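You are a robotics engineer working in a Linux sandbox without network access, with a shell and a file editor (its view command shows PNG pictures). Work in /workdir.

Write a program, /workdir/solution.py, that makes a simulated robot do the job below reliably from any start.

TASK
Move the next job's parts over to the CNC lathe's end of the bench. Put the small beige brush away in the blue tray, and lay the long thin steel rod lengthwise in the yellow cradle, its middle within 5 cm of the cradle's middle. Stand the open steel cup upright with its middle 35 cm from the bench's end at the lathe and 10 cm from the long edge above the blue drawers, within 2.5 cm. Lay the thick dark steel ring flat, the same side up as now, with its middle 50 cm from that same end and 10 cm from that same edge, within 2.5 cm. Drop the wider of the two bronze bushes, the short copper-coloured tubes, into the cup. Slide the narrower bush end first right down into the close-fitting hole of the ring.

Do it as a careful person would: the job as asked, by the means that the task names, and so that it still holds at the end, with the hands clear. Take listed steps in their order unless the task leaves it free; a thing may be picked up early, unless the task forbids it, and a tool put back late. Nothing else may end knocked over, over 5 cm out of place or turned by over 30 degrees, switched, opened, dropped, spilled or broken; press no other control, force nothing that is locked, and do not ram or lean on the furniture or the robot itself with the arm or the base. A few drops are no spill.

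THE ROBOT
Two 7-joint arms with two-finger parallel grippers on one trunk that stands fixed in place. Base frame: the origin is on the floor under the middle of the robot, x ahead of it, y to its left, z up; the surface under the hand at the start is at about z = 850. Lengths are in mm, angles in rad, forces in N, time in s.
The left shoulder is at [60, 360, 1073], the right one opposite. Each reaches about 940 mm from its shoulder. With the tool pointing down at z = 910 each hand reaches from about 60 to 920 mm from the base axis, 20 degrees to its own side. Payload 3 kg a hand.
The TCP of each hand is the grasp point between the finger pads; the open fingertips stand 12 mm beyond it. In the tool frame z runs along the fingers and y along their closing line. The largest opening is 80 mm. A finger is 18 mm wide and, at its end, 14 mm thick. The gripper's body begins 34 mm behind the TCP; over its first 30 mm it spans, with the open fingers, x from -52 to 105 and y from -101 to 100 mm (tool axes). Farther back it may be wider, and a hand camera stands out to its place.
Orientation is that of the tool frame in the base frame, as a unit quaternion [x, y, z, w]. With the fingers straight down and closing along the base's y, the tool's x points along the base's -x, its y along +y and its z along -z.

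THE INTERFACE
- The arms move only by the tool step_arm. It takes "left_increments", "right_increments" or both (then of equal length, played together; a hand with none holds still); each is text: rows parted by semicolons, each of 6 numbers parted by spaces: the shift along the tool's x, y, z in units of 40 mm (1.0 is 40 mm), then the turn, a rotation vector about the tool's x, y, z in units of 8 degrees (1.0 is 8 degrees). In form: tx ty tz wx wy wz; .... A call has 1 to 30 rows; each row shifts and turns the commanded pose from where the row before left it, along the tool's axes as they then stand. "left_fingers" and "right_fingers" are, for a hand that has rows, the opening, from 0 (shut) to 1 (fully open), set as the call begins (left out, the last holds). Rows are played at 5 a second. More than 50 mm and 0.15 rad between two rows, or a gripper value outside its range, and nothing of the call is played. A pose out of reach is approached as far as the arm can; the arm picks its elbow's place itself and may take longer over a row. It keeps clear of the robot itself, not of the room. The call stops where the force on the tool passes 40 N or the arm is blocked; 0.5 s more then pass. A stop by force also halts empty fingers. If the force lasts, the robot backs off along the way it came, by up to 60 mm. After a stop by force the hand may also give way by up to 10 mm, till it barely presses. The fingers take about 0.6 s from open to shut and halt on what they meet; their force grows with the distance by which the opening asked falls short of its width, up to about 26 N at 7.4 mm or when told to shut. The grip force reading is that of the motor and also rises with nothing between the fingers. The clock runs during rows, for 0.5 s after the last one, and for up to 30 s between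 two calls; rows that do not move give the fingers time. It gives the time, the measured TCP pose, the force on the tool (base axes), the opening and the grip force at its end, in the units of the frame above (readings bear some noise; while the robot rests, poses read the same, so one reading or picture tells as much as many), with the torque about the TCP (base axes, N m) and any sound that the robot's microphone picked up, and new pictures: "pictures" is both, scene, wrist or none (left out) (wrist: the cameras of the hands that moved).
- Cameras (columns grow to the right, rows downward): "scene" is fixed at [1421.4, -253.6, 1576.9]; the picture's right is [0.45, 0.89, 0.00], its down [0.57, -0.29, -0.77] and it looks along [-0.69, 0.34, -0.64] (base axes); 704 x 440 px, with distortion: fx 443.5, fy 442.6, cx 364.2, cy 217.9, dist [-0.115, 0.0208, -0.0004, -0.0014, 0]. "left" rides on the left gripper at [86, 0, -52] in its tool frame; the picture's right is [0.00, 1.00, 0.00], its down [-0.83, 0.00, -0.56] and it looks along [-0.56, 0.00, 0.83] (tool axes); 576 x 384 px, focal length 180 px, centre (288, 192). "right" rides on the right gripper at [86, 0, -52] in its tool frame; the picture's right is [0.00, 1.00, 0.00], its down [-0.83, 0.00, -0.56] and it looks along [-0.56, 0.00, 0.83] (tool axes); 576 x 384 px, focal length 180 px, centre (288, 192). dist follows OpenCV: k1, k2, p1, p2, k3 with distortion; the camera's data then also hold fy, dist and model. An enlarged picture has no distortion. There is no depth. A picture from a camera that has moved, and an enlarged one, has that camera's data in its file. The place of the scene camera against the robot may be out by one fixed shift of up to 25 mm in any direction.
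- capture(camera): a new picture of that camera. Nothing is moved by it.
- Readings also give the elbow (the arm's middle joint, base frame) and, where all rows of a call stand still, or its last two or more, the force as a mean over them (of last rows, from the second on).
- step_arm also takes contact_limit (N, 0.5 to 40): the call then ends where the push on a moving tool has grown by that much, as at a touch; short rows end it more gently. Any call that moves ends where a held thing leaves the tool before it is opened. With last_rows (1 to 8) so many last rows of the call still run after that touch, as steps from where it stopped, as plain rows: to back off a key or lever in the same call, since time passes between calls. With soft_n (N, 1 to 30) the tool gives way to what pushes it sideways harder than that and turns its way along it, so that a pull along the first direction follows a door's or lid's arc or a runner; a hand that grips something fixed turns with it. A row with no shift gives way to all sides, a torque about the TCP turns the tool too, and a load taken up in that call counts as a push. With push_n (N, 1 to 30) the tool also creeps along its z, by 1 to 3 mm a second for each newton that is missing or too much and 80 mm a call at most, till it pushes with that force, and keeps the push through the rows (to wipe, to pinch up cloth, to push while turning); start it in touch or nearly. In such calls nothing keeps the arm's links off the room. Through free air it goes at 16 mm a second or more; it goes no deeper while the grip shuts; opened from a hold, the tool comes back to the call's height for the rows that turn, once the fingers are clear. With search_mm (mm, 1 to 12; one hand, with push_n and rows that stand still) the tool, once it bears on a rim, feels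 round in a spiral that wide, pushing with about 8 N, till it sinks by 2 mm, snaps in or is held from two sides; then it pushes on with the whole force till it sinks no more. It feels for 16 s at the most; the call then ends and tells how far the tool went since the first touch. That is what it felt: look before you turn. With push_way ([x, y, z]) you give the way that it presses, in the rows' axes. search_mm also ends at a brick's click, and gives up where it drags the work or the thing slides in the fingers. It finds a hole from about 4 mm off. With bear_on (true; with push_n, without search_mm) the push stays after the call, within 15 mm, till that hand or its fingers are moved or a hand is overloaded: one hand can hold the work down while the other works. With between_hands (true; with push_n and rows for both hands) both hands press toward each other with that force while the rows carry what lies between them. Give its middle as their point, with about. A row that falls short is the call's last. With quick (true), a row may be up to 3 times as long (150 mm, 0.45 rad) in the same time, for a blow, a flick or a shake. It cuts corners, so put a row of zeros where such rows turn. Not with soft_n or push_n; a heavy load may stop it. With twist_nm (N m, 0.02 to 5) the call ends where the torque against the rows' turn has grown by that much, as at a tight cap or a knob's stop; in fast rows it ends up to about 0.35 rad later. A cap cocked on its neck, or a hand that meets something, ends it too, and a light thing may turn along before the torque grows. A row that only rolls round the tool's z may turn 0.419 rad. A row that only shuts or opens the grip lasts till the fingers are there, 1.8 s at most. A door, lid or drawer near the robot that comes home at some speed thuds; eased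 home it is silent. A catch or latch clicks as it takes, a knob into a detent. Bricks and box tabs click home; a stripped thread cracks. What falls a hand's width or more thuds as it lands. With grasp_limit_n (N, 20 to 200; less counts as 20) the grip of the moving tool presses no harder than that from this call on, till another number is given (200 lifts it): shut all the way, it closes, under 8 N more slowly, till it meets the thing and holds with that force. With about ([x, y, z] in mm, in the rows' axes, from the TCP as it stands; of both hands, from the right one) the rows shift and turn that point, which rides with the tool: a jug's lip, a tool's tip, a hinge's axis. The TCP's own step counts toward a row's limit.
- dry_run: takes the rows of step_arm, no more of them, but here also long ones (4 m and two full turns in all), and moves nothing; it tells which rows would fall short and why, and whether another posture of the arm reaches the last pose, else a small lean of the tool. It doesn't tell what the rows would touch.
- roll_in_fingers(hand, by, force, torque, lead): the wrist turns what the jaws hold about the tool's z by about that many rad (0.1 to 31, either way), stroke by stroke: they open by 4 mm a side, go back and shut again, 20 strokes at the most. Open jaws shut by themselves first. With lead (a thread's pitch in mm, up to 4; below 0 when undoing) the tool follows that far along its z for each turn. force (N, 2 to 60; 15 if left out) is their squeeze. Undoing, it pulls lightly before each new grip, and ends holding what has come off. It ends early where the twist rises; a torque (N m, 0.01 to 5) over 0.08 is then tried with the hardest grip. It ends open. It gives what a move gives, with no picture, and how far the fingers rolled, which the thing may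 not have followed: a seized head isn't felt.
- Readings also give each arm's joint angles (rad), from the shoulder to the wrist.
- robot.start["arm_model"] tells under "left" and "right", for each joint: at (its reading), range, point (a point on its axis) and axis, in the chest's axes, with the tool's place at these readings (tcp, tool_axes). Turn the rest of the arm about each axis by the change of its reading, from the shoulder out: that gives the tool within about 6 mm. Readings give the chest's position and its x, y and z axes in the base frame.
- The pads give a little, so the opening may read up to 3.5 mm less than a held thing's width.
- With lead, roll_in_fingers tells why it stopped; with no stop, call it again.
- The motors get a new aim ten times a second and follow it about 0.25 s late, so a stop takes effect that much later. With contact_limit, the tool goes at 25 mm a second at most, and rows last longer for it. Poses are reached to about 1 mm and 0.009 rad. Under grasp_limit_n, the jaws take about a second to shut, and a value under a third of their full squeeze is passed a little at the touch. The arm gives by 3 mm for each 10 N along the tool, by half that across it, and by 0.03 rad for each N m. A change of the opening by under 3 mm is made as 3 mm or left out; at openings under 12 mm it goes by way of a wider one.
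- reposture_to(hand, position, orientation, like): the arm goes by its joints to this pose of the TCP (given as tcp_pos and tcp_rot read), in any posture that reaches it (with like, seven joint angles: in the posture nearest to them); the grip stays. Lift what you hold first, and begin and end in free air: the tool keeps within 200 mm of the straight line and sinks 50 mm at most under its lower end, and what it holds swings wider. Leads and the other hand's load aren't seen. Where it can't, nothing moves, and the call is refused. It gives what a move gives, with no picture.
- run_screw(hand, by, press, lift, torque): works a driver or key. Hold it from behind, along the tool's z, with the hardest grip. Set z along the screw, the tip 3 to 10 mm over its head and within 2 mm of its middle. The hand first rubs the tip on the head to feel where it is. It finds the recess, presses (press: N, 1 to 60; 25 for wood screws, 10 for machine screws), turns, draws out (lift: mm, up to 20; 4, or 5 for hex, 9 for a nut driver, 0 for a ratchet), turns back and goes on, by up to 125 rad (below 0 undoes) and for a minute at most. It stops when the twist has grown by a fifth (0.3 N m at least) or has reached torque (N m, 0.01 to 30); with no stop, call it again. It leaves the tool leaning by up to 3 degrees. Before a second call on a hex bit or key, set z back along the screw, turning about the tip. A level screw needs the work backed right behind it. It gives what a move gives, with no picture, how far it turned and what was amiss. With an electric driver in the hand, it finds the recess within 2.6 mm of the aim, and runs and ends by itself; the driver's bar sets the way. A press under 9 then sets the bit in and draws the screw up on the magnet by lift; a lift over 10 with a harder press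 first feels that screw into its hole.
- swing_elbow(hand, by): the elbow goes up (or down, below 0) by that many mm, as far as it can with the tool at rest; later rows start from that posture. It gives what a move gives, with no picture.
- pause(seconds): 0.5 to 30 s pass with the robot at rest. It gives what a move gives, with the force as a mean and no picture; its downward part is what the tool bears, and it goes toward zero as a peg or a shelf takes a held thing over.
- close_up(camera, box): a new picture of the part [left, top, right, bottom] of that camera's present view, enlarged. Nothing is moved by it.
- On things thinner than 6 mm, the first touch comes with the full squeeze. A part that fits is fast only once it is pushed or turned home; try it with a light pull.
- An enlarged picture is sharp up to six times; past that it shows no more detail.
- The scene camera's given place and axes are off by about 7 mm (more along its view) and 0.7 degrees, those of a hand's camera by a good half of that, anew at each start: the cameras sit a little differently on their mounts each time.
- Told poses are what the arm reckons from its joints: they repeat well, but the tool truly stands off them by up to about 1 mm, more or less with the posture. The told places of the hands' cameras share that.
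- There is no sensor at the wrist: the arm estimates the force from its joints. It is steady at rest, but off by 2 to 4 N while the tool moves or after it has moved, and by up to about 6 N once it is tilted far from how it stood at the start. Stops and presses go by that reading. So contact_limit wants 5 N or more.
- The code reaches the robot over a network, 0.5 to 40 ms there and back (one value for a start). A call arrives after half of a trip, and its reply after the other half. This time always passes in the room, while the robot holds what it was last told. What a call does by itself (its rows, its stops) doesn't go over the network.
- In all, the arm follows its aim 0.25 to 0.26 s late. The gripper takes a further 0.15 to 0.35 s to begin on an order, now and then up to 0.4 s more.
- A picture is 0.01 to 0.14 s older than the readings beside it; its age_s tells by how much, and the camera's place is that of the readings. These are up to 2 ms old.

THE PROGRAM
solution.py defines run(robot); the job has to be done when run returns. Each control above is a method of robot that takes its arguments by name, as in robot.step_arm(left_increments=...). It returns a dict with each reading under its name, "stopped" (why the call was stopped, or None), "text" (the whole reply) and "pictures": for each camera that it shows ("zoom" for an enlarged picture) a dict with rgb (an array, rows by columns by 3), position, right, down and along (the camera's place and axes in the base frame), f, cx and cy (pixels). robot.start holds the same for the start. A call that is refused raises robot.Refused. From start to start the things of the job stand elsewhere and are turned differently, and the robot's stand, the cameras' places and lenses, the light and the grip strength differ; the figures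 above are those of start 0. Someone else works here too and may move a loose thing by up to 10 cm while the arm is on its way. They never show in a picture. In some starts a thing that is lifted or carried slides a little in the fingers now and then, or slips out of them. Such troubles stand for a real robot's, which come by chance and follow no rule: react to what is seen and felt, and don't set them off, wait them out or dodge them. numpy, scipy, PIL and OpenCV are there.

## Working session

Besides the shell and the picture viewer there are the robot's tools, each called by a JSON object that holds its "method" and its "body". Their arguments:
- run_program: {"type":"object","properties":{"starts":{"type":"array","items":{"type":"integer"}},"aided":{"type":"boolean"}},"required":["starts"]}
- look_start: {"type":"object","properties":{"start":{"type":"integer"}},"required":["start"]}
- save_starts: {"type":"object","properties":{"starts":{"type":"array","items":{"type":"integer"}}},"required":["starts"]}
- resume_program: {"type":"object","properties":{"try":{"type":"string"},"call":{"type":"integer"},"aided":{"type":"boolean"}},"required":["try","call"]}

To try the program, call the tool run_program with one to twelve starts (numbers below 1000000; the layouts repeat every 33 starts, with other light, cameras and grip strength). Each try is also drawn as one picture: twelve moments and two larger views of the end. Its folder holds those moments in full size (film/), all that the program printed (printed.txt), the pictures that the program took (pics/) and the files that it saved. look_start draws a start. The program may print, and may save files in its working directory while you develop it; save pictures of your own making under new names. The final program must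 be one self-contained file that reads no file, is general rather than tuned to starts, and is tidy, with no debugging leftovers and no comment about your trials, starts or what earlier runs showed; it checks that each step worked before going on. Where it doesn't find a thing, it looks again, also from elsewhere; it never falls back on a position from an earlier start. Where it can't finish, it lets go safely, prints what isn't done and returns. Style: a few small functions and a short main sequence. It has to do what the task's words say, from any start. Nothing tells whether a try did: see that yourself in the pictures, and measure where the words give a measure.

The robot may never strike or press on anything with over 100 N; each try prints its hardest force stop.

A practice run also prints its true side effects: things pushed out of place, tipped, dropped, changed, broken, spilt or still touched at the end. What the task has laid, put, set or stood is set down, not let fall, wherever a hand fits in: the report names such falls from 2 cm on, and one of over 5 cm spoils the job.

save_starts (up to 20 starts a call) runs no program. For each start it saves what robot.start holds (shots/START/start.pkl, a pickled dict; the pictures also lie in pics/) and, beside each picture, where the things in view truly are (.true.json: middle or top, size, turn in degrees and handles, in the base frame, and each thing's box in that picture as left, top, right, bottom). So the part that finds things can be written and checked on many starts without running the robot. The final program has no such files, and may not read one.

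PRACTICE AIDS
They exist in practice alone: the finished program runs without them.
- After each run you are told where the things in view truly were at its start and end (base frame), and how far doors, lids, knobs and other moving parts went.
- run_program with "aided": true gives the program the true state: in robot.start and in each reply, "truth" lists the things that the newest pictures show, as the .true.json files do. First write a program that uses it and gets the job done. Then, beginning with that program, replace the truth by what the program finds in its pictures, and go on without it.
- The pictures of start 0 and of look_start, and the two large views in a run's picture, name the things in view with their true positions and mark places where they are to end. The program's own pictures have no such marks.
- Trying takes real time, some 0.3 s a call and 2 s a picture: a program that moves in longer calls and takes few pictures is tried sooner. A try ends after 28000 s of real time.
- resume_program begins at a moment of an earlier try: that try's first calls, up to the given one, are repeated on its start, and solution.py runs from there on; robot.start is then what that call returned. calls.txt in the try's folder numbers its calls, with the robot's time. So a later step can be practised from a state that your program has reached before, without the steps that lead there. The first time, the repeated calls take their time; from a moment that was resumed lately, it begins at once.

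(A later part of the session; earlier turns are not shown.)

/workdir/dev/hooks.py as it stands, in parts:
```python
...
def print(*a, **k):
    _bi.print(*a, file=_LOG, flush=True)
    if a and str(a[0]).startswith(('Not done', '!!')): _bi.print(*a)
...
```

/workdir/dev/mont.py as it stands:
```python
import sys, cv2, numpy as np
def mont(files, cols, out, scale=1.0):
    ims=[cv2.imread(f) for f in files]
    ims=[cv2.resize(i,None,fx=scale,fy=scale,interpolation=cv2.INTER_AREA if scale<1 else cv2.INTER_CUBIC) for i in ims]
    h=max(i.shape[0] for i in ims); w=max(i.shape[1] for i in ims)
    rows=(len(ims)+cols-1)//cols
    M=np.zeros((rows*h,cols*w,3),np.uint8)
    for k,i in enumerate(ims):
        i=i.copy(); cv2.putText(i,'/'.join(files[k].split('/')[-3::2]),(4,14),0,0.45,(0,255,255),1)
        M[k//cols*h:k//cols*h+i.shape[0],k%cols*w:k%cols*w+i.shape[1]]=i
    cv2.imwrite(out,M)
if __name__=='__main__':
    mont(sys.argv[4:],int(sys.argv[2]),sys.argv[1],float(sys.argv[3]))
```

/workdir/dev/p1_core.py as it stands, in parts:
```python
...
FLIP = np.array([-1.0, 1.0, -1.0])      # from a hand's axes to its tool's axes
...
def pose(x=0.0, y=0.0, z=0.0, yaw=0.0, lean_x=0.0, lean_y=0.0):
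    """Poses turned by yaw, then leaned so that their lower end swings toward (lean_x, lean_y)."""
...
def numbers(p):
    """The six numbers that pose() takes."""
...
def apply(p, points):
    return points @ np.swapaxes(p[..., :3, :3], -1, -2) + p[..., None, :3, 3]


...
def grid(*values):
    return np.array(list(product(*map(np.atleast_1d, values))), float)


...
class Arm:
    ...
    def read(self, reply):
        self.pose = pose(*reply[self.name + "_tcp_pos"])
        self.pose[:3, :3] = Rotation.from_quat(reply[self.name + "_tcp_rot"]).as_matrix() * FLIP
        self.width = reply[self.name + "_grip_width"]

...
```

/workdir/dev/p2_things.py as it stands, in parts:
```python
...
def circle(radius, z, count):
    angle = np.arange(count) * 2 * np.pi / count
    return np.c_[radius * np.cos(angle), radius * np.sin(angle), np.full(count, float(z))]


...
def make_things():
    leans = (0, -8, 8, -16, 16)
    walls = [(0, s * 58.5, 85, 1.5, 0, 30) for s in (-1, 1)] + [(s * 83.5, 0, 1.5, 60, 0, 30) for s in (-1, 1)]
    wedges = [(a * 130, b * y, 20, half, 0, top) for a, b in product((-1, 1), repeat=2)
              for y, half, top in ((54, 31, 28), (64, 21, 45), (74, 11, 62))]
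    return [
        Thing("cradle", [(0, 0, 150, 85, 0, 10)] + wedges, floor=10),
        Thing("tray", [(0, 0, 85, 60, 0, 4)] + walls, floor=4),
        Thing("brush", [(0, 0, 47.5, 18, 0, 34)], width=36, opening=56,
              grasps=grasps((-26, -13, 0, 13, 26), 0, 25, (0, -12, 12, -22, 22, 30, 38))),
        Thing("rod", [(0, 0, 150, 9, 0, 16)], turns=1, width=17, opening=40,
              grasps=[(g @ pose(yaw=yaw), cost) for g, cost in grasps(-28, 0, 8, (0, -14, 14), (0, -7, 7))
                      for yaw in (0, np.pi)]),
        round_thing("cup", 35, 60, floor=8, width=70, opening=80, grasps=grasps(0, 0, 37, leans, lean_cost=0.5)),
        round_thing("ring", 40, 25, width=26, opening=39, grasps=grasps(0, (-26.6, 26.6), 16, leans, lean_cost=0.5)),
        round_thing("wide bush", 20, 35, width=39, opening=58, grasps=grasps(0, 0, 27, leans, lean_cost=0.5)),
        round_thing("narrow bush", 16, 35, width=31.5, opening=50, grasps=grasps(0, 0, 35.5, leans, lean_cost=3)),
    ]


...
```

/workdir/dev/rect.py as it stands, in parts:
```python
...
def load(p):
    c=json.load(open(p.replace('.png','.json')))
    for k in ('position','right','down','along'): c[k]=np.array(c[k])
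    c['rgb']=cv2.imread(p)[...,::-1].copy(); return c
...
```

View /workdir/dev/m1.png

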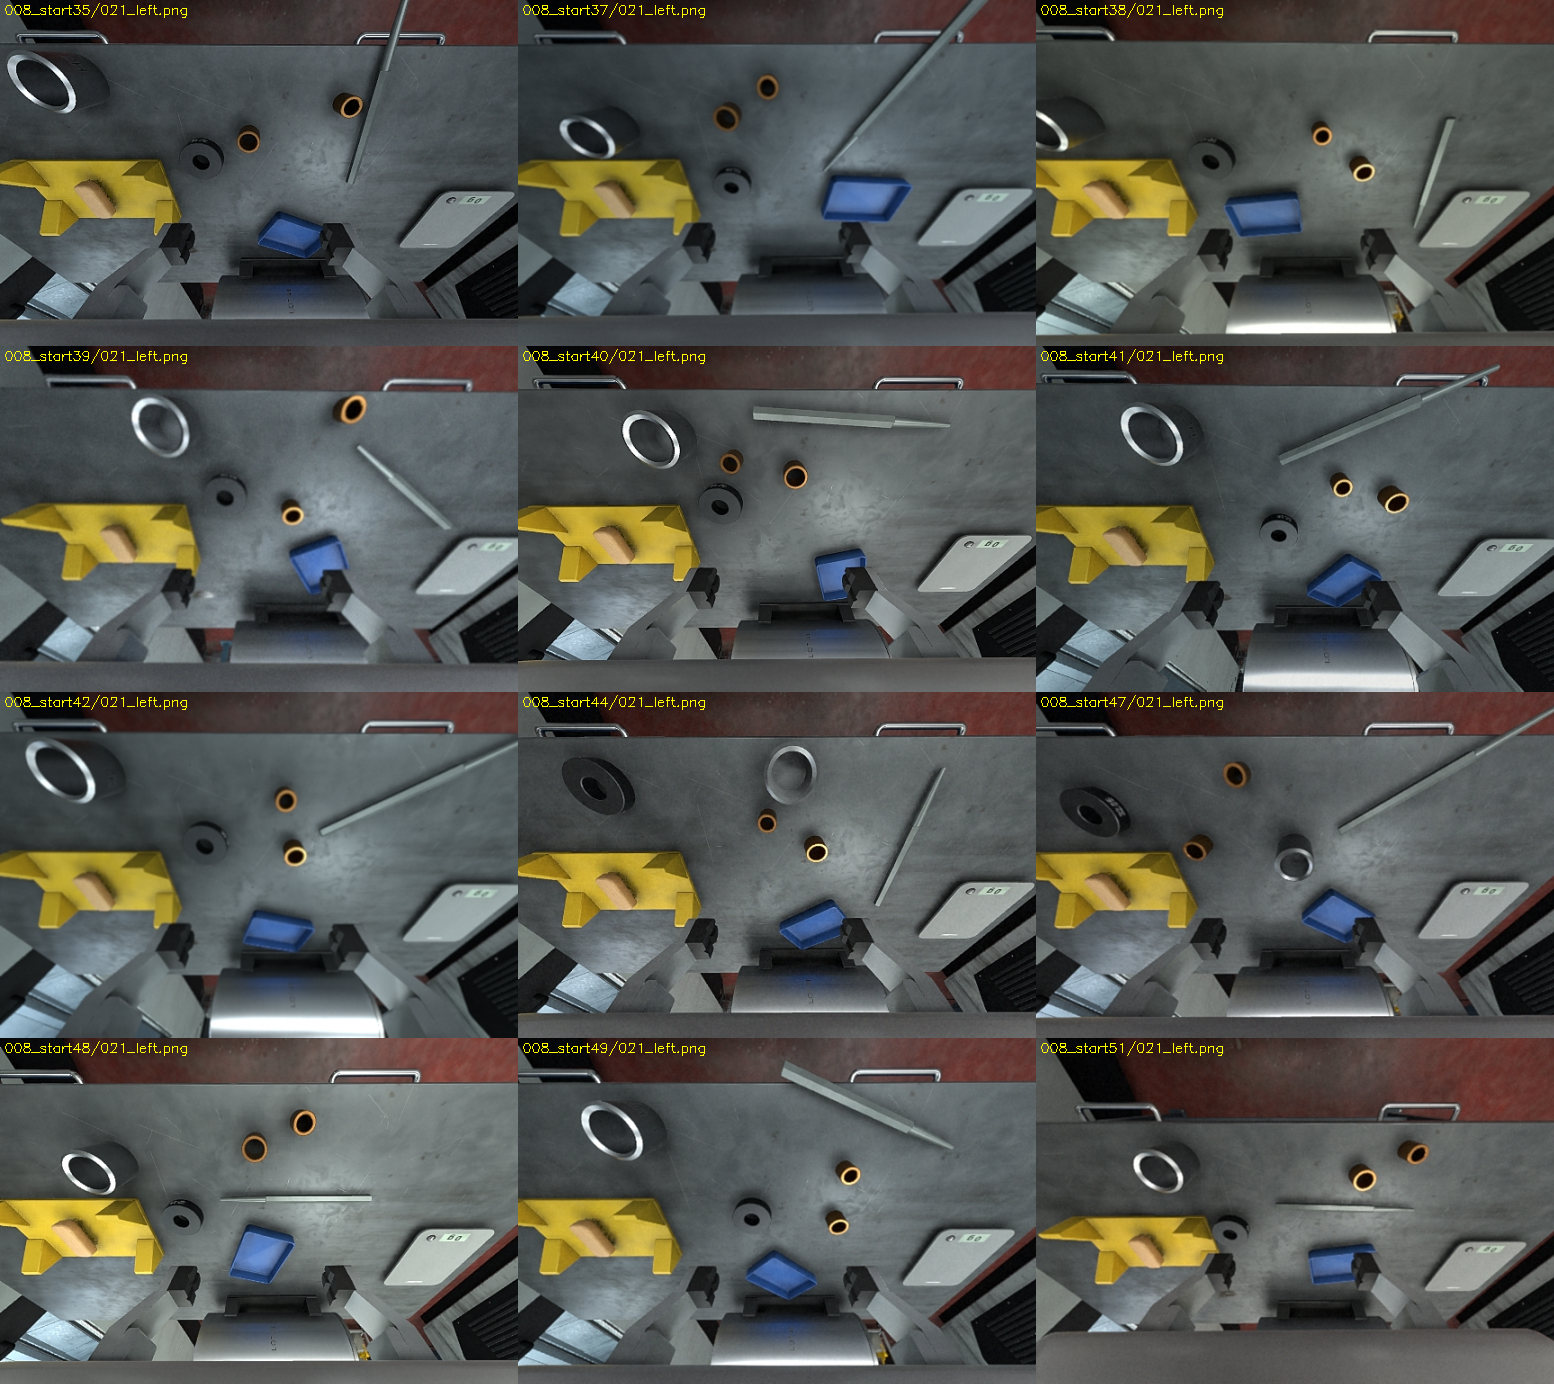

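View /workdir/dev/m2.png

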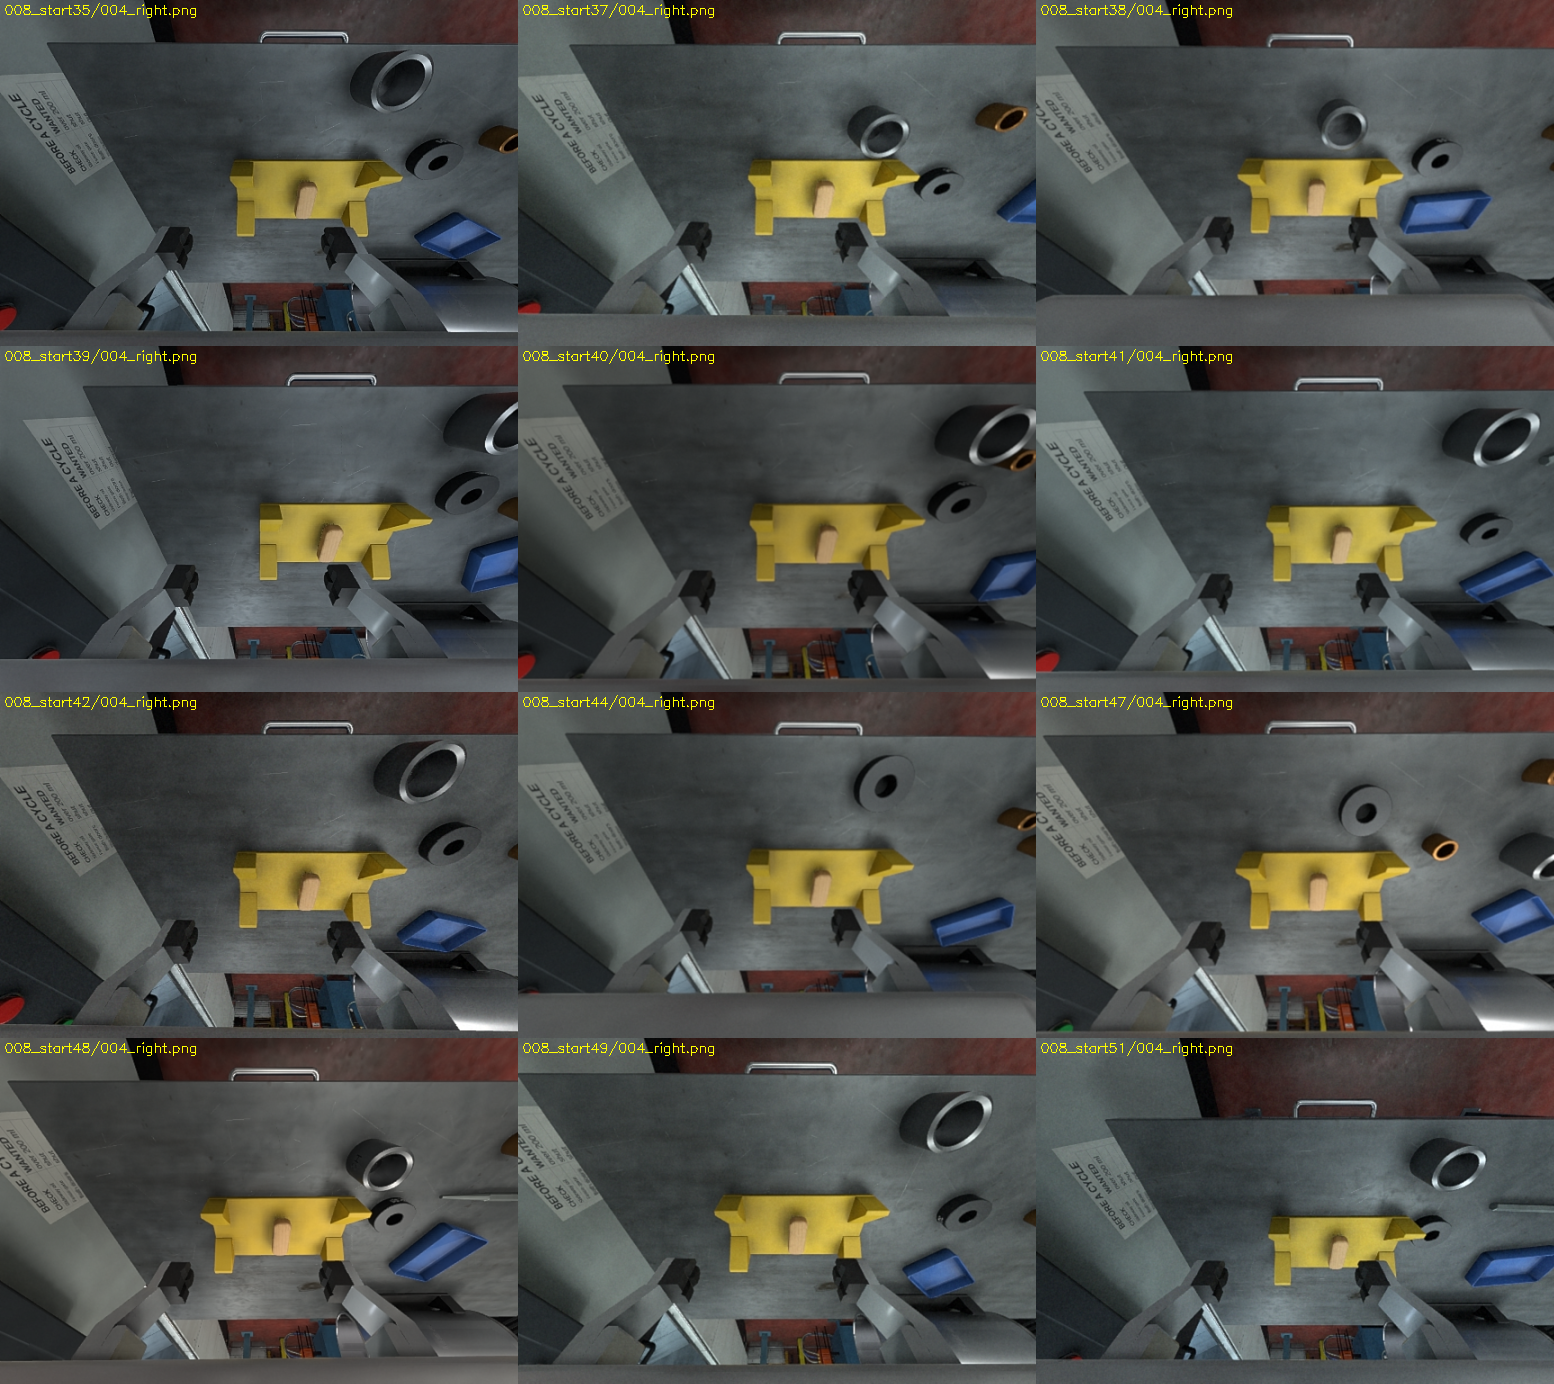

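```bash
cd /workdir; cat > dev/data.py <<'E'
import json, pickle, glob, os, cv2, numpy as np
from scipy.spatial.transform import Rotation
def pictures(folder):
    meta = pickle.load(open(folder + '/meta.pkl', 'rb'))
    files = [f for f in sorted(glob.glob(folder + '/pics/*.png')) if not os.path.basename(f).startswith('000_')]
    assert len(files) == len(meta), (folder, len(files), len(meta))
    for f, m in zip(files, meta):
        if m['cam'] == 'scene': continue
        c = json.load(open(f[:-4] + '.json')); c['rgb'] = cv2.imread(f)[..., ::-1].copy()
        yield f, c, m
def tpose(m, name):
    t = m['truth'][name]; p = t.get('centre') or t['top']
    return p[0], p[1], t.get('foot_top_z', [850])[0], np.radians(t['yaw'])
def proj(c, P):
    q = (np.asarray(P, float) - c['position']) @ np.array([c['right'], c['down'], c['along']]).T
    return q[..., :2] / q[..., 2:] * c['f'] + [c['cx'], c['cy']]
E
cat > /tmp/col.py <<'E'
import sys; sys.path.insert(0,'dev')
from data import *
out={}
for d in sorted(glob.glob('runs/008_start*')):
    for f,c,m in pictures(d):
        if c['f']>200: continue
        rgb=cv2.GaussianBlur(c['rgb'],(0,0),0.8).astype(np.float32)/255
        hsv=cv2.cvtColor(rgb,cv2.COLOR_RGB2HSV)
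        def add(k,name,local):
            x,y,z,a=tpose(m,name); L=np.array(local,float)
            P=np.c_[x+L[:,0]*np.cos(a)-L[:,1]*np.sin(a),y+L[:,0]*np.sin(a)+L[:,1]*np.cos(a),z+L[:,2]]
            if ((P-c['position'])@c['along']).min()<30: return
            uv=proj(c,P).round().astype(int)
            ok=(uv[:,0]>0)&(uv[:,0]<576)&(uv[:,1]>0)&(uv[:,1]<245)
            out.setdefault(k,[]).extend(hsv[uv[ok,1],uv[ok,0]])
        add('cradle','cradle',[(x,y,10) for x in(-70,70) for y in(-50,0,50)])
        add('wedge','cradle',[(x,y,35) for x in(-130,130) for y in(-70,70)])
        add('brush','brush',[(x,0,34) for x in(-25,0,25)])
        add('tray','tray',[(x,y,10) for x in(-60,0,60) for y in(-40,0,40)])
        a=np.arange(12)*np.pi/6
        add('rim','wide bush',np.c_[17.5*np.cos(a),17.5*np.sin(a),35+0*a])
        add('wall','wide bush',[(0,0,10)])
        add('bench','strip',[(x,y,0) for x in range(-500,500,100) for y in(-80,0,80)])
        add('floor','strip',[(x,-180,0) for x in range(-300,500,100)])
        add('rod','rod',[(x,0,12) for x in (-100,-50,0)])
for k,v in out.items():
    v=np.array(v); v[:,0]=(v[:,0]+60)%360-60
    print(k,len(v),*[np.percentile(v[:,i],[2,10,50,90,98]).round(2 if i else 0) for i in range(3)])
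E
python3 /tmp/col.py; python3 dev/mont.py dev/m1.png 4 0.65 $(for s in 35 37 38 39 44 47; do ls runs/008_start$s/pics/*_zoom.png; done)
```

```text
Traceback (most recent call last):
  File "/tmp/col.py", line 16, in <module>
    add('cradle','cradle',[(x,y,10) for x in(-70,70) for y in(-50,0,50)])
    ~~~^^^^^^^^^^^^^^^^^^^^^^^^^^^^^^^^^^^^^^^^^^^^^^^^^^^^^^^^^^^^^^^^^^
  File "/tmp/col.py", line 10, in add
    x,y,z,a=tpose(m,name); L=np.array(local,float)
            ~~~~~^^^^^^^^
  File "/workdir/dev/data.py", line 12, in tpose
    t = m['truth'][name]; p = t.get('centre') or t['top']
        ~~~~~~~~~~^^^^^^
KeyError: 'cradle'
```

View /workdir/dev/m1.png

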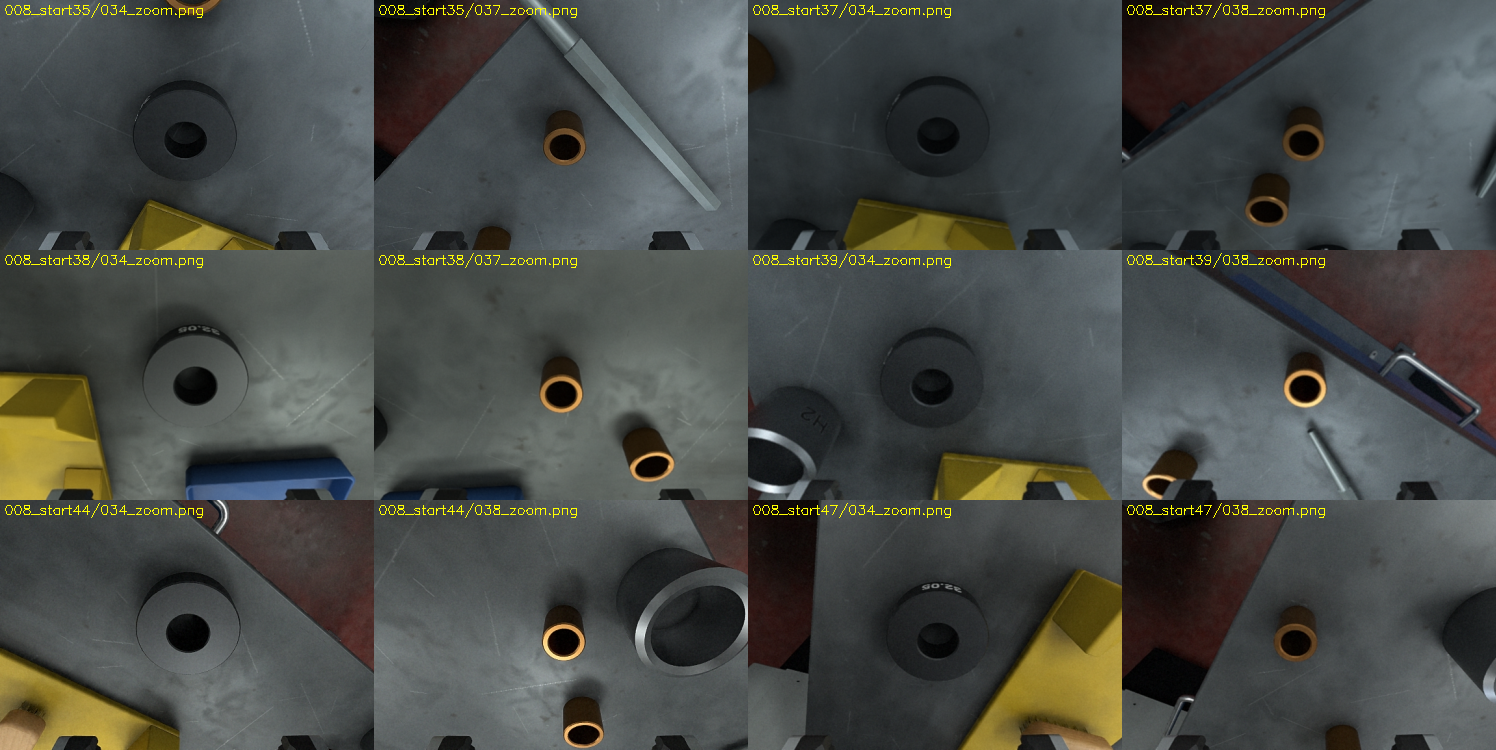

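```bash
cd /workdir; python3 - <<'E'
s=open('dev/data.py').read()
s=s.replace("    for f, m in zip(files, meta):\n","    for a, b in zip(meta[-2::-1], meta[:0:-1]):\n        a['truth'] = {**b['truth'], **a['truth']}\n    for f, m in zip(files, meta):\n")
open('dev/data.py','w').write(s)
E
python3 /tmp/col.py; cat shots/0/pics/*left.true.json | head -c 2500
```

```text
cradle 402 [37. 46. 49. 51. 52.] [0.43 0.61 0.67 0.73 0.82] [0.44 0.6  0.73 0.84 0.91]
wedge 150 [44. 46. 48. 51. 52.] [0.65 0.72 0.83 0.89 0.91] [0.22 0.28 0.44 0.64 0.77]
brush 176 [32. 33. 36. 38. 39.] [0.34 0.35 0.4  0.43 0.45] [0.58 0.65 0.76 0.84 0.94]
tray 327 [215. 216. 218. 220. 221.] [0.42 0.46 0.55 0.7  0.74] [0.26 0.3  0.53 0.68 0.79]
rim 1186 [ 20.  29.  33.  43. 171.] [0.04 0.24 0.51 0.69 0.9 ] [0.06 0.2  0.44 0.8  0.9 ]
wall 114 [  3.  28.  33.  43. 164.] [0.06 0.2  0.67 0.79 0.83] [0.04 0.06 0.16 0.49 0.74]
bench 1992 [ 36.  50. 180. 200. 206.] [0.02 0.04 0.1  0.65 0.79] [0.12 0.21 0.35 0.55 0.71]
floor 198 [  0.   4.   9. 180. 240.] [0.04 0.09 0.43 0.54 0.62] [0.02 0.08 0.26 0.36 0.39]
rod 251 [108. 130. 167. 188. 191.] [0.04 0.05 0.09 0.13 0.15] [0.27 0.35 0.49 0.66 0.85]
{"time_s": 0.0, "things": [{"name": "small hand brush", "centre": [840.0, -150.0, 877.0], "size": [95.0, 36.0, 34.0], "yaw": 0.0, "tilt": 0, "foot_top_z": [860.0, 894.0], "box": [90, 213, 121, 242]}, {"name": "bush tray", "top": [949.0, 218.0, 854.0], "size": [164.0, 114.0], "yaw": 126.0}, {"name": "long drift", "centre": [796.0, 498.0, 858.0], "size": [300.0, 18.0, 16.0], "yaw": 8.0, "tilt": 0, "foot_top_z": [850.0, 866.0], "box": [318, 165, 326, 246]}, {"name": "yellow cradle seat", "top": [840.0, -150.0, 877.0], "size": [430.0, 200.0], "yaw": -90.0}, {"name": "steel housing", "centre": [621.0, 160.0, 880.0], "size": [70.0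, 70.0, 60.0], "yaw": -159.0, "tilt": 0, "foot_top_z": [850.0, 910.0], "box": [164, 141, 208, 180]}, {"name": "bench front strip", "top": [695.0, 150.0, 850.0], "size": [1360.0, 240.0], "yaw": -90.0}, {"name": "ring gauge", "centre": [750.0, 90.0, 862.0], "size": [80.0, 80.0, 25.0], "yaw": -90.0, "tilt": 0, "foot_top_z": [850.0, 875.0], "box": [162, 186, 197, 214]}, {"name": "large bronze bush", "centre": [707.0, 175.0, 867.0], "size": [40.0, 38.0, 35.0], "yaw": -16.0, "tilt": 0, "foot_top_z": [850.0, 885.0], "box": [195, 179, 215, 198]}, {"name": "small bronze bush", "centre": [687.0, 367.0, 867.0], "size": [32.0, 30.0, 35.0], "yaw": -169.0, "tilt": 0, "foot_top_z": [850.0, 885.0], "box": [271, 173, 284, 190]}, {"name": "ring gauge bore", "top": [750.0, 90.0, 850.0], "size": [32.0, 32.0], "yaw": -90.0}, {"name": "yellow cradle", "centre": [840.0, -150.0, 881.0], "size": [300.0, 170.0, 62.0], "yaw": -90.0, "tilt": 0, "foot_top_z": [850.0, 912.0], "box": [23, 200, 172, 254]}, {"name": "work light switch", "centre": [660.0, -557.0, 1208.0], "handles": [[660.0, -549.0, 1208.0]], "moves": "turns", "axis": [0.0, -1.0, 0.0], "pivot": [660.0, -570.0, 1208.0], "now": 30.0, "shut_open": [-30.0, 30.0]}, {"name": "turret index button", "centre": [650.0, -562.0, 1078.0], "handles": [[650.0, -556.0, 1078.0]], "moves": "slides", "axis": [0.0, -1.0, 0.0], "now": -0.0, "shut_open": [0.0, 4.0]}, {"name": "spindle jog button", "centre": [550.0, -562.0, 1078.0], "handles": [[550.0, -556.0, 1078.0]], "moves": "slides", "axis": [0.0, -1.0, 0.0], "now": -0.0, "shut_open": [0.0, 4.0]}, {"name": "lathe emergency stop", "centre": [490.0, -545.0, 1205.0], "handles": [[490.0, -541.0, 1205.0]], "moves": "slides", "axis": [0.0, -1.0, 0.0], "now": 0.0, "shut_open": [0.0, 7.0]}, {"name": "chuck button",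 "centre": [750.0, -562.0, 1078.0], "handles": [[750.0, -556.0, 1
```

```bash
cd /workdir; cat > /tmp/shape.py <<'E'
import sys; sys.path.insert(0,'dev')
from data import *
from rect import rect
import rect as R
ims=[]
def rr(c,m,name,z,s,W,H,st,off=(0,0)):
    x,y,z0,a=tpose(m,name)
    u,v=np.meshgrid(np.arange(W),np.arange(H)); lx=(u-W/2)/s+off[0]; ly=-(v-H/2)/s
    P=np.stack([x+lx*np.cos(a)-ly*np.sin(a),y+lx*np.sin(a)+ly*np.cos(a),z0+z+0.*u],-1)
    uv=proj(c,P).astype(np.float32)
    im=cv2.remap(c['rgb'],uv[...,0],uv[...,1],cv2.INTER_CUBIC)[...,::-1]
    im=(255*(im/255.)**0.7).astype(np.uint8).copy(); o=im.copy()
    for g in range(-200,201,st):
        a_=int(W/2+(g-off[0])*s); b=int(H/2+g*s)
        cv2.line(o,(a_,0),(a_,H),(0,255,0),1); cv2.line(o,(0,b),(W,b),(0,255,0),1)
        cv2.putText(im,str(g),(a_,12),0,.35,(0,255,255))
    return cv2.addWeighted(im,.85,o,.15,0)
L={s:list(pictures('runs/008_start%d'%s)) for s in (35,38,40,44,48,49)}
rows=[]
for s in (35,40,48,49):
    f,c,m=L[s][-1]; rows.append(rr(c,m,'rod',8,4,1400,140,10))
rows.append(np.hstack([rr(L[s][6][1],L[s][6][2],'brush',34,3.5,466,330,10) for s in (35,38,44)]+[np.zeros((330,2,3),np.uint8)]))
rows.append(np.hstack([rr(L[s][11][1],L[s][11][2],'cup',60,3.5,350,350,10) for s in (35,38,44,48)]))
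cv2.imwrite('dev/m1.png',np.vstack(rows))
E
python3 /tmp/shape.py
```

```text
(no output)
```

View /workdir/dev/m1.png

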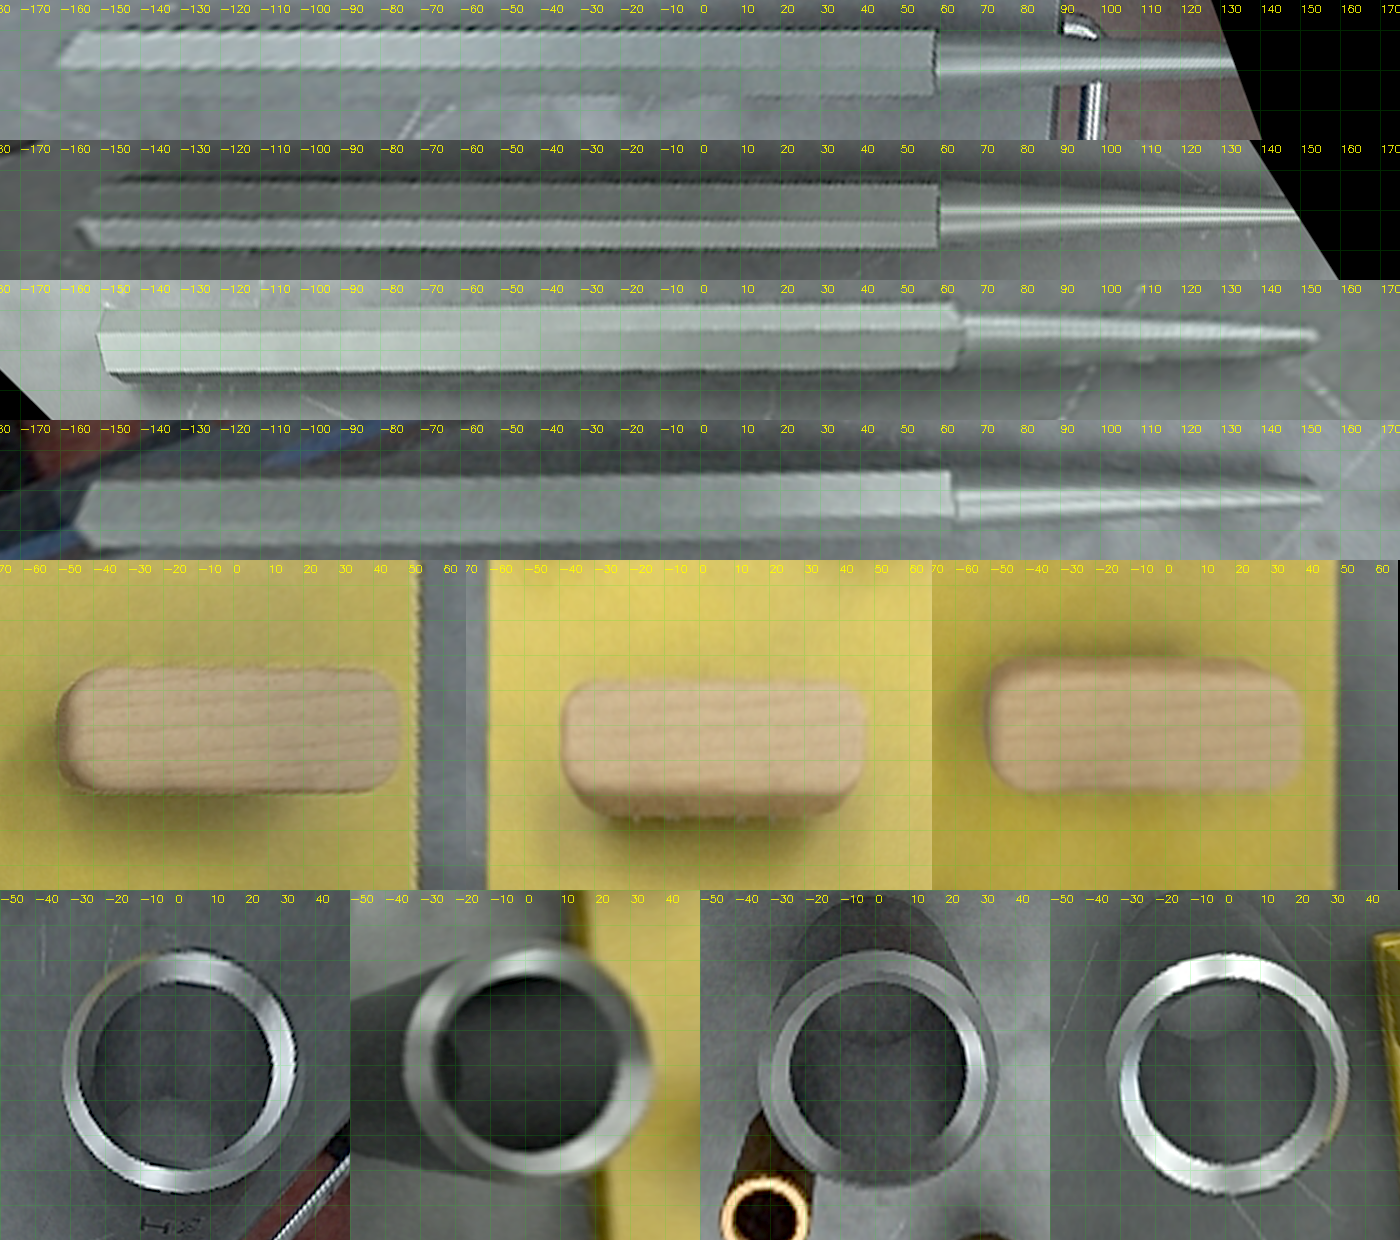

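```bash
cd /workdir; cat > dev/p3_sight.py <<'E'


# ---------------------------------------------------------------- sight

def marks(line, count, facing=0, radius=0.0, reverse=0.0):
    """Marks spread along an edge whose brighter side is on its left.

    A mark holds its place, the edge's way, the side from which it shows (facing: 1 from the right, -1 from the
    left, 0 from above), the radius of a round body about the line, and the credit for reversed contrast."""
    line = np.asarray(line, float)
    legs = np.diff(line, axis=0)
    run = np.r_[0, np.cumsum(np.linalg.norm(legs, axis=1))]
    at = (np.arange(count) + 0.5) * run[-1] / count
    leg = np.searchsorted(run, at) - 1
    way = legs[leg] / np.diff(run)[leg, None]
    side = facing * np.cross(way, [0, 0, 1]) if facing else np.tile([0, 0, 1], (count, 1))
    return np.c_[line[leg] + way * (at - run[leg])[:, None], way, side, np.zeros(count) + radius, np.full(count, reverse)]


def loop(a, b, rounding, z):
    """A closed outline with rounded corners, anticlockwise."""
    arc = circle(rounding, z, 96)
    line = arc + np.repeat([[1, 1, 0], [-1, 1, 0], [-1, -1, 0], [1, -1, 0]], 24, axis=0) * [a - rounding, b - rounding, 0]
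    return np.r_[line, line[:1]]


def rim(radius, z, count, hole=False, **rest):
    return marks(loop(radius, radius, radius, z)[::-1 if hole else 1], count, **rest)


def flanks(start, end, count, radius, **rest):
    """The two outlines of a round body."""
    return np.r_[marks([start, end], count, radius=radius, **rest), marks([end, start], count, radius=np.flip(radius), **rest)]


def walls(top, foot, count):
    """The outline of a solid with upright walls: its top where these face away, else its foot."""
    return np.r_[marks(top, count, facing=-1), marks(top * [1, 1, 0] + [0, 0, foot], count, facing=1)]


@dataclass(eq=False)
class Looks:
    """What a thing shows: edges in one layer of the picture, and spots that have its colour."""
    layer: str
    marks: np.ndarray
    colour: str
    spots: np.ndarray
    least: float            # the score from which it counts as seen


def bush_looks(radius, bore):
    edges = np.r_[rim(radius - 0.4, 35, 32), rim(bore + 0.4, 35, 32, hole=True), rim(radius, 0, 20, facing=1)]
    return Looks("warm", edges, "tan", circle((radius + bore) / 2, 35, 12), 0.5)


def make_looks():
    half = np.array([[150, -85, 62], [150, -23, 10], [150, 23, 10], [150, 85, 62], [110, 85, 62], [110, 85, 10],
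                     [-110, 85, 10], [-110, 85, 62], [-150, 85, 62]], float)
    rod = np.r_[flanks([-150, 0, 8], [60, 0, 8], 26, 8.7, reverse=0.6),
                flanks([60, 0, 8], [150, 0, 8], 12, np.linspace(6.5, 3, 12), reverse=0.4),
                marks([[-150, 6, 9], [-150, -6, 9]], 4, reverse=0.6), marks([[60, -6, 13], [60, 6, 13]], 3, reverse=1)]
    return {
        "cradle": Looks("yellow", walls(np.r_[half, half[1:] * [-1, -1, 1]], 0, 90), "yellow", grid([-90, 90], [-60, -30, 30, 60], 10), 0.4),
        "tray": Looks("blue", walls(loop(85, 60, 8, 30), 0, 70), "blue", grid([-70, 0, 70], [-48, 48], 20), 0.4),
        "brush": Looks("tan", walls(loop(45.5, 17.5, 12, 32), 18, 50), "tan", grid([-32, -11, 11, 32], [-8, 8], 30), 0.4),
        "rod": Looks("light", rod, "grey", grid(np.linspace(-140, 50, 8), 0, 14), 0.4),
        "cup": Looks("light", np.r_[rim(26.3, 57.5, 40, hole=True), rim(34.7, 57.5, 40, reverse=0.7)], "grey", circle(30, 60, 12), 0.4),
        "ring": Looks("light", np.r_[rim(16.3, 24.5, 40, hole=True), rim(39.5, 24.5, 40, reverse=1)], "grey", circle(28, 25, 12), 0.4),
        "wide bush": bush_looks(20, 15),
        "narrow bush": bush_looks(16, 12),
    }


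def ramp(value, low, high):
    return np.clip((value - low) / (high - low), 0, 1)


def slopes(layer, noise):
    """The layer's gradient, scaled so that every clear edge has a crest of about one."""
    layer = cv2.GaussianBlur(layer, (0, 0), 1.0)
    slope = np.dstack(np.gradient(layer)[::-1])
    return slope / (cv2.dilate(np.linalg.norm(slope, axis=2), np.ones((5, 5))) + noise)[..., None]


class View:
    """A picture of a hand's camera."""

    def __init__(self, picture, hand, opening, error=np.zeros(6)):
        self.told = pose(*picture["position"])
        self.told[:3, :3] = np.array([picture["right"], picture["down"], picture["along"]]).T
        self.camera = self.told @ mount(error)
        self.f, self.centre = picture["f"], np.array([picture["cx"], picture["cy"]]) - 0.5
        rgb = cv2.GaussianBlur(picture["rgb"].astype(np.float32) / 255, (0, 0), 0.7)
        hue, saturation, _ = cv2.split(cv2.cvtColor(rgb, cv2.COLOR_RGB2HSV))
        strong = ramp(saturation, 0.2, 0.34) * ramp(np.ptp(rgb, axis=2), 0.02, 0.06)
        self.colours = {name: strong * ramp(hue, low - 3, low + 3) * ramp(hue, high + 3, high - 3)
                        for name, low, high in (("tan", 20, 42), ("yellow", 42, 64), ("blue", 208, 232))}
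        self.colours["grey"] = 1 - strong
        self.slopes = {name: slopes(layer, 0.06) for name, layer in self.colours.items() if name != "grey"}
        self.slopes["light"] = slopes(np.log(rgb.mean(2) + 0.05), 0.012)
        self.slopes["warm"] = slopes(rgb[..., 0] - rgb[..., 2], 0.006)
        self.open = np.ones(hue.shape, np.float32)
        for side in (1, -1):
            self.hide(hand, np.r_[grid([-11, 11], side * (opening / 2 + np.array([-3, 17])), -14),
                                  grid([-11, 11], side * (opening / 2 - 3), 14),
                                  grid([-14, 14], side * (opening / 2 + np.array([6, 42])), 34)])
        self.hide(hand, grid([-23, 23], [-104, 104], [32, 50]))

    def hide(self, frame, corners):
        pixels = self.pixels(apply(np.linalg.inv(self.camera) @ frame, corners))
        cv2.fillConvexPoly(self.open, cv2.convexHull(pixels.astype(np.int32)), 0)

    def pixels(self, points):
        return (points[..., :2] * (self.f / np.maximum(points[..., 2:], 10)) + self.centre).astype(np.float32)

    def on_plane(self, pixels, z):
        rays = np.c_[(pixels - self.centre) / self.f, np.ones(len(pixels))] @ self.camera[:3, :3].T
        return self.camera[:3, 3] + rays * ((z - self.camera[2, 3]) / np.minimum(rays[:, 2], -0.05))[:, None]

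    def score(self, looks, sites, every=1):
        """How well the picture shows a thing at each of these poses, and how much of it would be in view."""
        def sample(image, pixels):
            return cv2.remap(image, pixels, None, cv2.INTER_LINEAR)
        frames = (np.linalg.inv(self.camera) @ sites).astype(np.float32)
        m = looks.marks[::every].astype(np.float32)
        place = apply(frames, m[:, :3])
        way, side = (m[:, i:i + 3] @ frames[:, :3, :3].transpose(0, 2, 1) for i in (3, 6))
        normal = np.cross(way, place)
        normal /= np.linalg.norm(normal, axis=-1, keepdims=True)
        pixels = self.pixels(place - m[:, 9:10] * normal)
        slope = sample(self.slopes[looks.layer], pixels) / np.linalg.norm(normal[..., :2], axis=-1, keepdims=True)
        across = slope[..., 0] * normal[..., 0] + slope[..., 1] * normal[..., 1]
        along = slope[..., 0] * normal[..., 1] - slope[..., 1] * normal[..., 0]
        match = np.maximum(np.maximum(across, -across * m[:, 10]) - along ** 2 / (np.abs(across) + 0.3), 0)
        faces = (side * place).sum(-1) < 0
        shows = faces * sample(self.open, pixels)
        share = shows.sum(1) / np.maximum(faces.sum(1), 1)
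        spots = self.pixels(apply(frames, looks.spots.astype(np.float32)))
        free = sample(self.open, spots)
        colour = (sample(self.colours[looks.colour], spots) * free).sum(1) / (free.sum(1) + 0.01)
        return (match * shows).sum(1) / (shows.sum(1) + 1) * ramp(share, 0.1, 0.7) * ramp(colour, 0.1, 0.6), share

    def guesses(self, looks, level, count, rng):
        """Poses on a level that put one of the thing's marks on one of the picture's edges."""
        slope = self.slopes[looks.layer]
        crests = np.argwhere(np.linalg.norm(slope, axis=2) * self.open > 0.4)
        if not len(crests):
            return np.zeros((0, 4, 4))
        rows, columns = crests[rng.integers(len(crests), size=count)].T
        m = looks.marks[rng.integers(len(looks.marks), size=count)]
        pixels, across = np.c_[columns, rows], slope[rows, columns]
        here = self.on_plane(pixels, level + m[:, 2])
        way = self.on_plane(pixels + across[:, ::-1] * [-1, 1], level + m[:, 2]) - here
        yaw = np.arctan2(way[:, 1], way[:, 0]) - np.arctan2(m[:, 4], m[:, 3])
        return pose(*here.T, yaw) @ pose(*-(m[:, :3] + m[:, 9:10] * np.cross(m[:, 3:6], [0, 0, 1])).T)

    def settle(self, looks, sites, rng, reach=40.0):
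        """Shifts and turns poses till they fit; gives the best and its score."""
        extent = np.abs(looks.marks[:, :2]).max()
        for keep, size in zip((10, 6, 4, 2, 1, 1, 1, 1), np.geomspace(reach, 1.5, 8)):
            sites = sites[np.argsort(-self.score(looks, sites)[0])[:keep]]
            steps = rng.choice([-size, 0, size], (150, 3)) * 30 ** -rng.random((150, 3))
            steps[0] = 0
            tried = sites[:, None] @ pose(steps[:, 0], steps[:, 1], 0, steps[:, 2] / extent)
            scores = self.score(looks, tried.reshape(-1, 4, 4))[0].reshape(len(sites), -1)
            sites = tried[np.arange(len(sites)), scores.argmax(1)]
        return sites[0], scores.max()


def mount(error):
    """The small shift and turn by which a camera sits off its told place."""
    out = pose(*error[:3])
    out[:3, :3] = Rotation.from_rotvec(error[3:]).as_matrix()
    return out
E
cat > dev/lib.py <<'E'
import sys; sys.path.insert(0,'/workdir/dev')
from data import *
exec(''.join(open('/workdir/dev/'+n).read() for n in ('p1_core.py','p2_things.py','p3_sight.py')))
np.set_printoptions(suppress=True, linewidth=200, precision=2)
def hand_of(m):
    a=m['cam']; r=m['read']; p=pose(*r[a+'_tcp_pos']); p[:3,:3]=Rotation.from_quat(r[a+'_tcp_rot']).as_matrix()*FLIP
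    return p, r[a+'_grip_width']
def draw(im,view,looks,site,col,s=1):
    fr=np.linalg.inv(view.camera)@site; m=looks.marks
    P=apply(fr,m[:,:3]); w=m[:,3:6]@fr[:3,:3].T; side=m[:,6:9]@fr[:3,:3].T
    n=np.cross(w,P); n/=np.linalg.norm(n,axis=1,keepdims=True)
    px=view.pixels(P-m[:,9:10]*n)[(side*P).sum(1)<0]
    for u,v in px: cv2.circle(im,(int((u+.5)*s),int((v+.5)*s)),1,col,-1)
E
cat > /tmp/t1.py <<'E'
import sys; sys.path.insert(0,'dev')
from lib import *
import time
looks=make_looks(); rng=np.random.default_rng(0)
ims=[]
for s,k in ((35,7),(38,1),(44,9),(51,2)):
    f,c,m=list(pictures('runs/008_start%d'%s))[k]
    t=time.time(); v=View(c,*hand_of(m)); print('view',time.time()-t)
    im=cv2.resize((c['rgb'][...,::-1]*(0.6+0.4*v.open[...,None])).astype(np.uint8),None,fx=1.4,fy=1.4)
    for n,l in looks.items():
        T=pose(*tpose(m,n)); t=time.time()
        g=v.guesses(l,T[2,3],20000,rng); g=g[(g[:,0,3]>500)&(g[:,0,3]<1050)&(np.abs(g[:,1,3])<700)]
        if not len(g): continue
        g=g[np.argsort(-v.score(l,g,3)[0])[:200]]
        p,sc=v.settle(l,g,rng)
        print(s,n,round(sc,2),numbers(np.linalg.inv(T)@p)[[0,1,3]],len(g),round(time.time()-t,2))
        if sc>.25: draw(im,v,l,p,(0,255,0),1.4)
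    ims.append(im)
cv2.imwrite('dev/m1.png',np.vstack([np.hstack(ims[:2]),np.hstack(ims[2:])]))
E
python3 /tmp/t1.py
```

```text
view 0.05387687683105469
35 cradle 0.63 [ 3.85  0.39 -0.  ] 200 0.38
35 tray 0.65 [-0.17 -6.1   3.14] 200 0.16
35 brush 0.64 [-2.1  -1.53  3.12] 200 0.19
35 rod 0.53 [58.2 -2.6  3.1] 200 0.16
35 cup 0.76 [2.81 2.38 0.6 ] 200 0.16
35 ring 0.71 [1.41 0.2  0.55] 200 0.17
35 wide bush 0.68 [-2.    0.66 -2.35] 200 0.18
35 narrow bush 0.61 [ 3.05  0.41 -2.9 ] 200 0.18
view 0.05001401901245117
38 cradle 0.6 [ 5.49  1.15 -0.  ] 200 0.31
38 tray 0.58 [16.83 -1.63  0.01] 200 0.26
38 brush 0.72 [-2.87 -5.79 -0.01] 200 0.22
38 rod 0.45 [ 132.82 -342.68    1.19] 200 0.15
38 cup 0.48 [ 3.04 -4.83  2.05] 200 0.17
38 ring 0.56 [11.78  0.78  0.72] 200 0.17
38 wide bush 0.15 [-35.7  172.52  -2.07] 200 0.18
38 narrow bush 0.19 [-4.76 71.18 -0.73] 200 0.16
view 0.04660916328430176
44 cradle 0.5 [-3.93  2.06 -3.14] 200 0.31
44 tray 0.44 [-1.71 -3.11 -0.02] 200 0.25
44 brush 0.3 [-23.9   -4.19  -1.19] 200 0.19
44 rod 0.54 [-3.48  4.35 -0.02] 200 0.18
44 cup 0.55 [-0.63 -3.28  0.59] 200 0.17
44 ring 0.67 [ 4.44 -3.42 -3.13] 200 0.17
44 wide bush 0.76 [ 0.16 -1.08 -2.74] 200 0.17
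44 narrow bush 0.58 [1.82 0.78 1.57] 200 0.17
view 0.05343747138977051
51 cradle 0.65 [ 1.32  0.66 -0.01] 200 0.37
51 tray 0.49 [ 4.42 -3.29  3.13] 200 0.22
51 brush 0.41 [-2.61 -1.79  3.08] 200 0.2
51 rod 0.47 [ 7.24 -4.42  3.11] 200 0.16
51 cup 0.66 [-0.3   0.79 -0.36] 200 0.16
51 ring 0.62 [-0.29  1.04 -0.56] 200 0.16
51 wide bush 0.6 [ 0.05 -1.11 -2.66] 200 0.16
51 narrow bush 0.45 [ 1.69 -1.64 -1.12] 200 0.19
```

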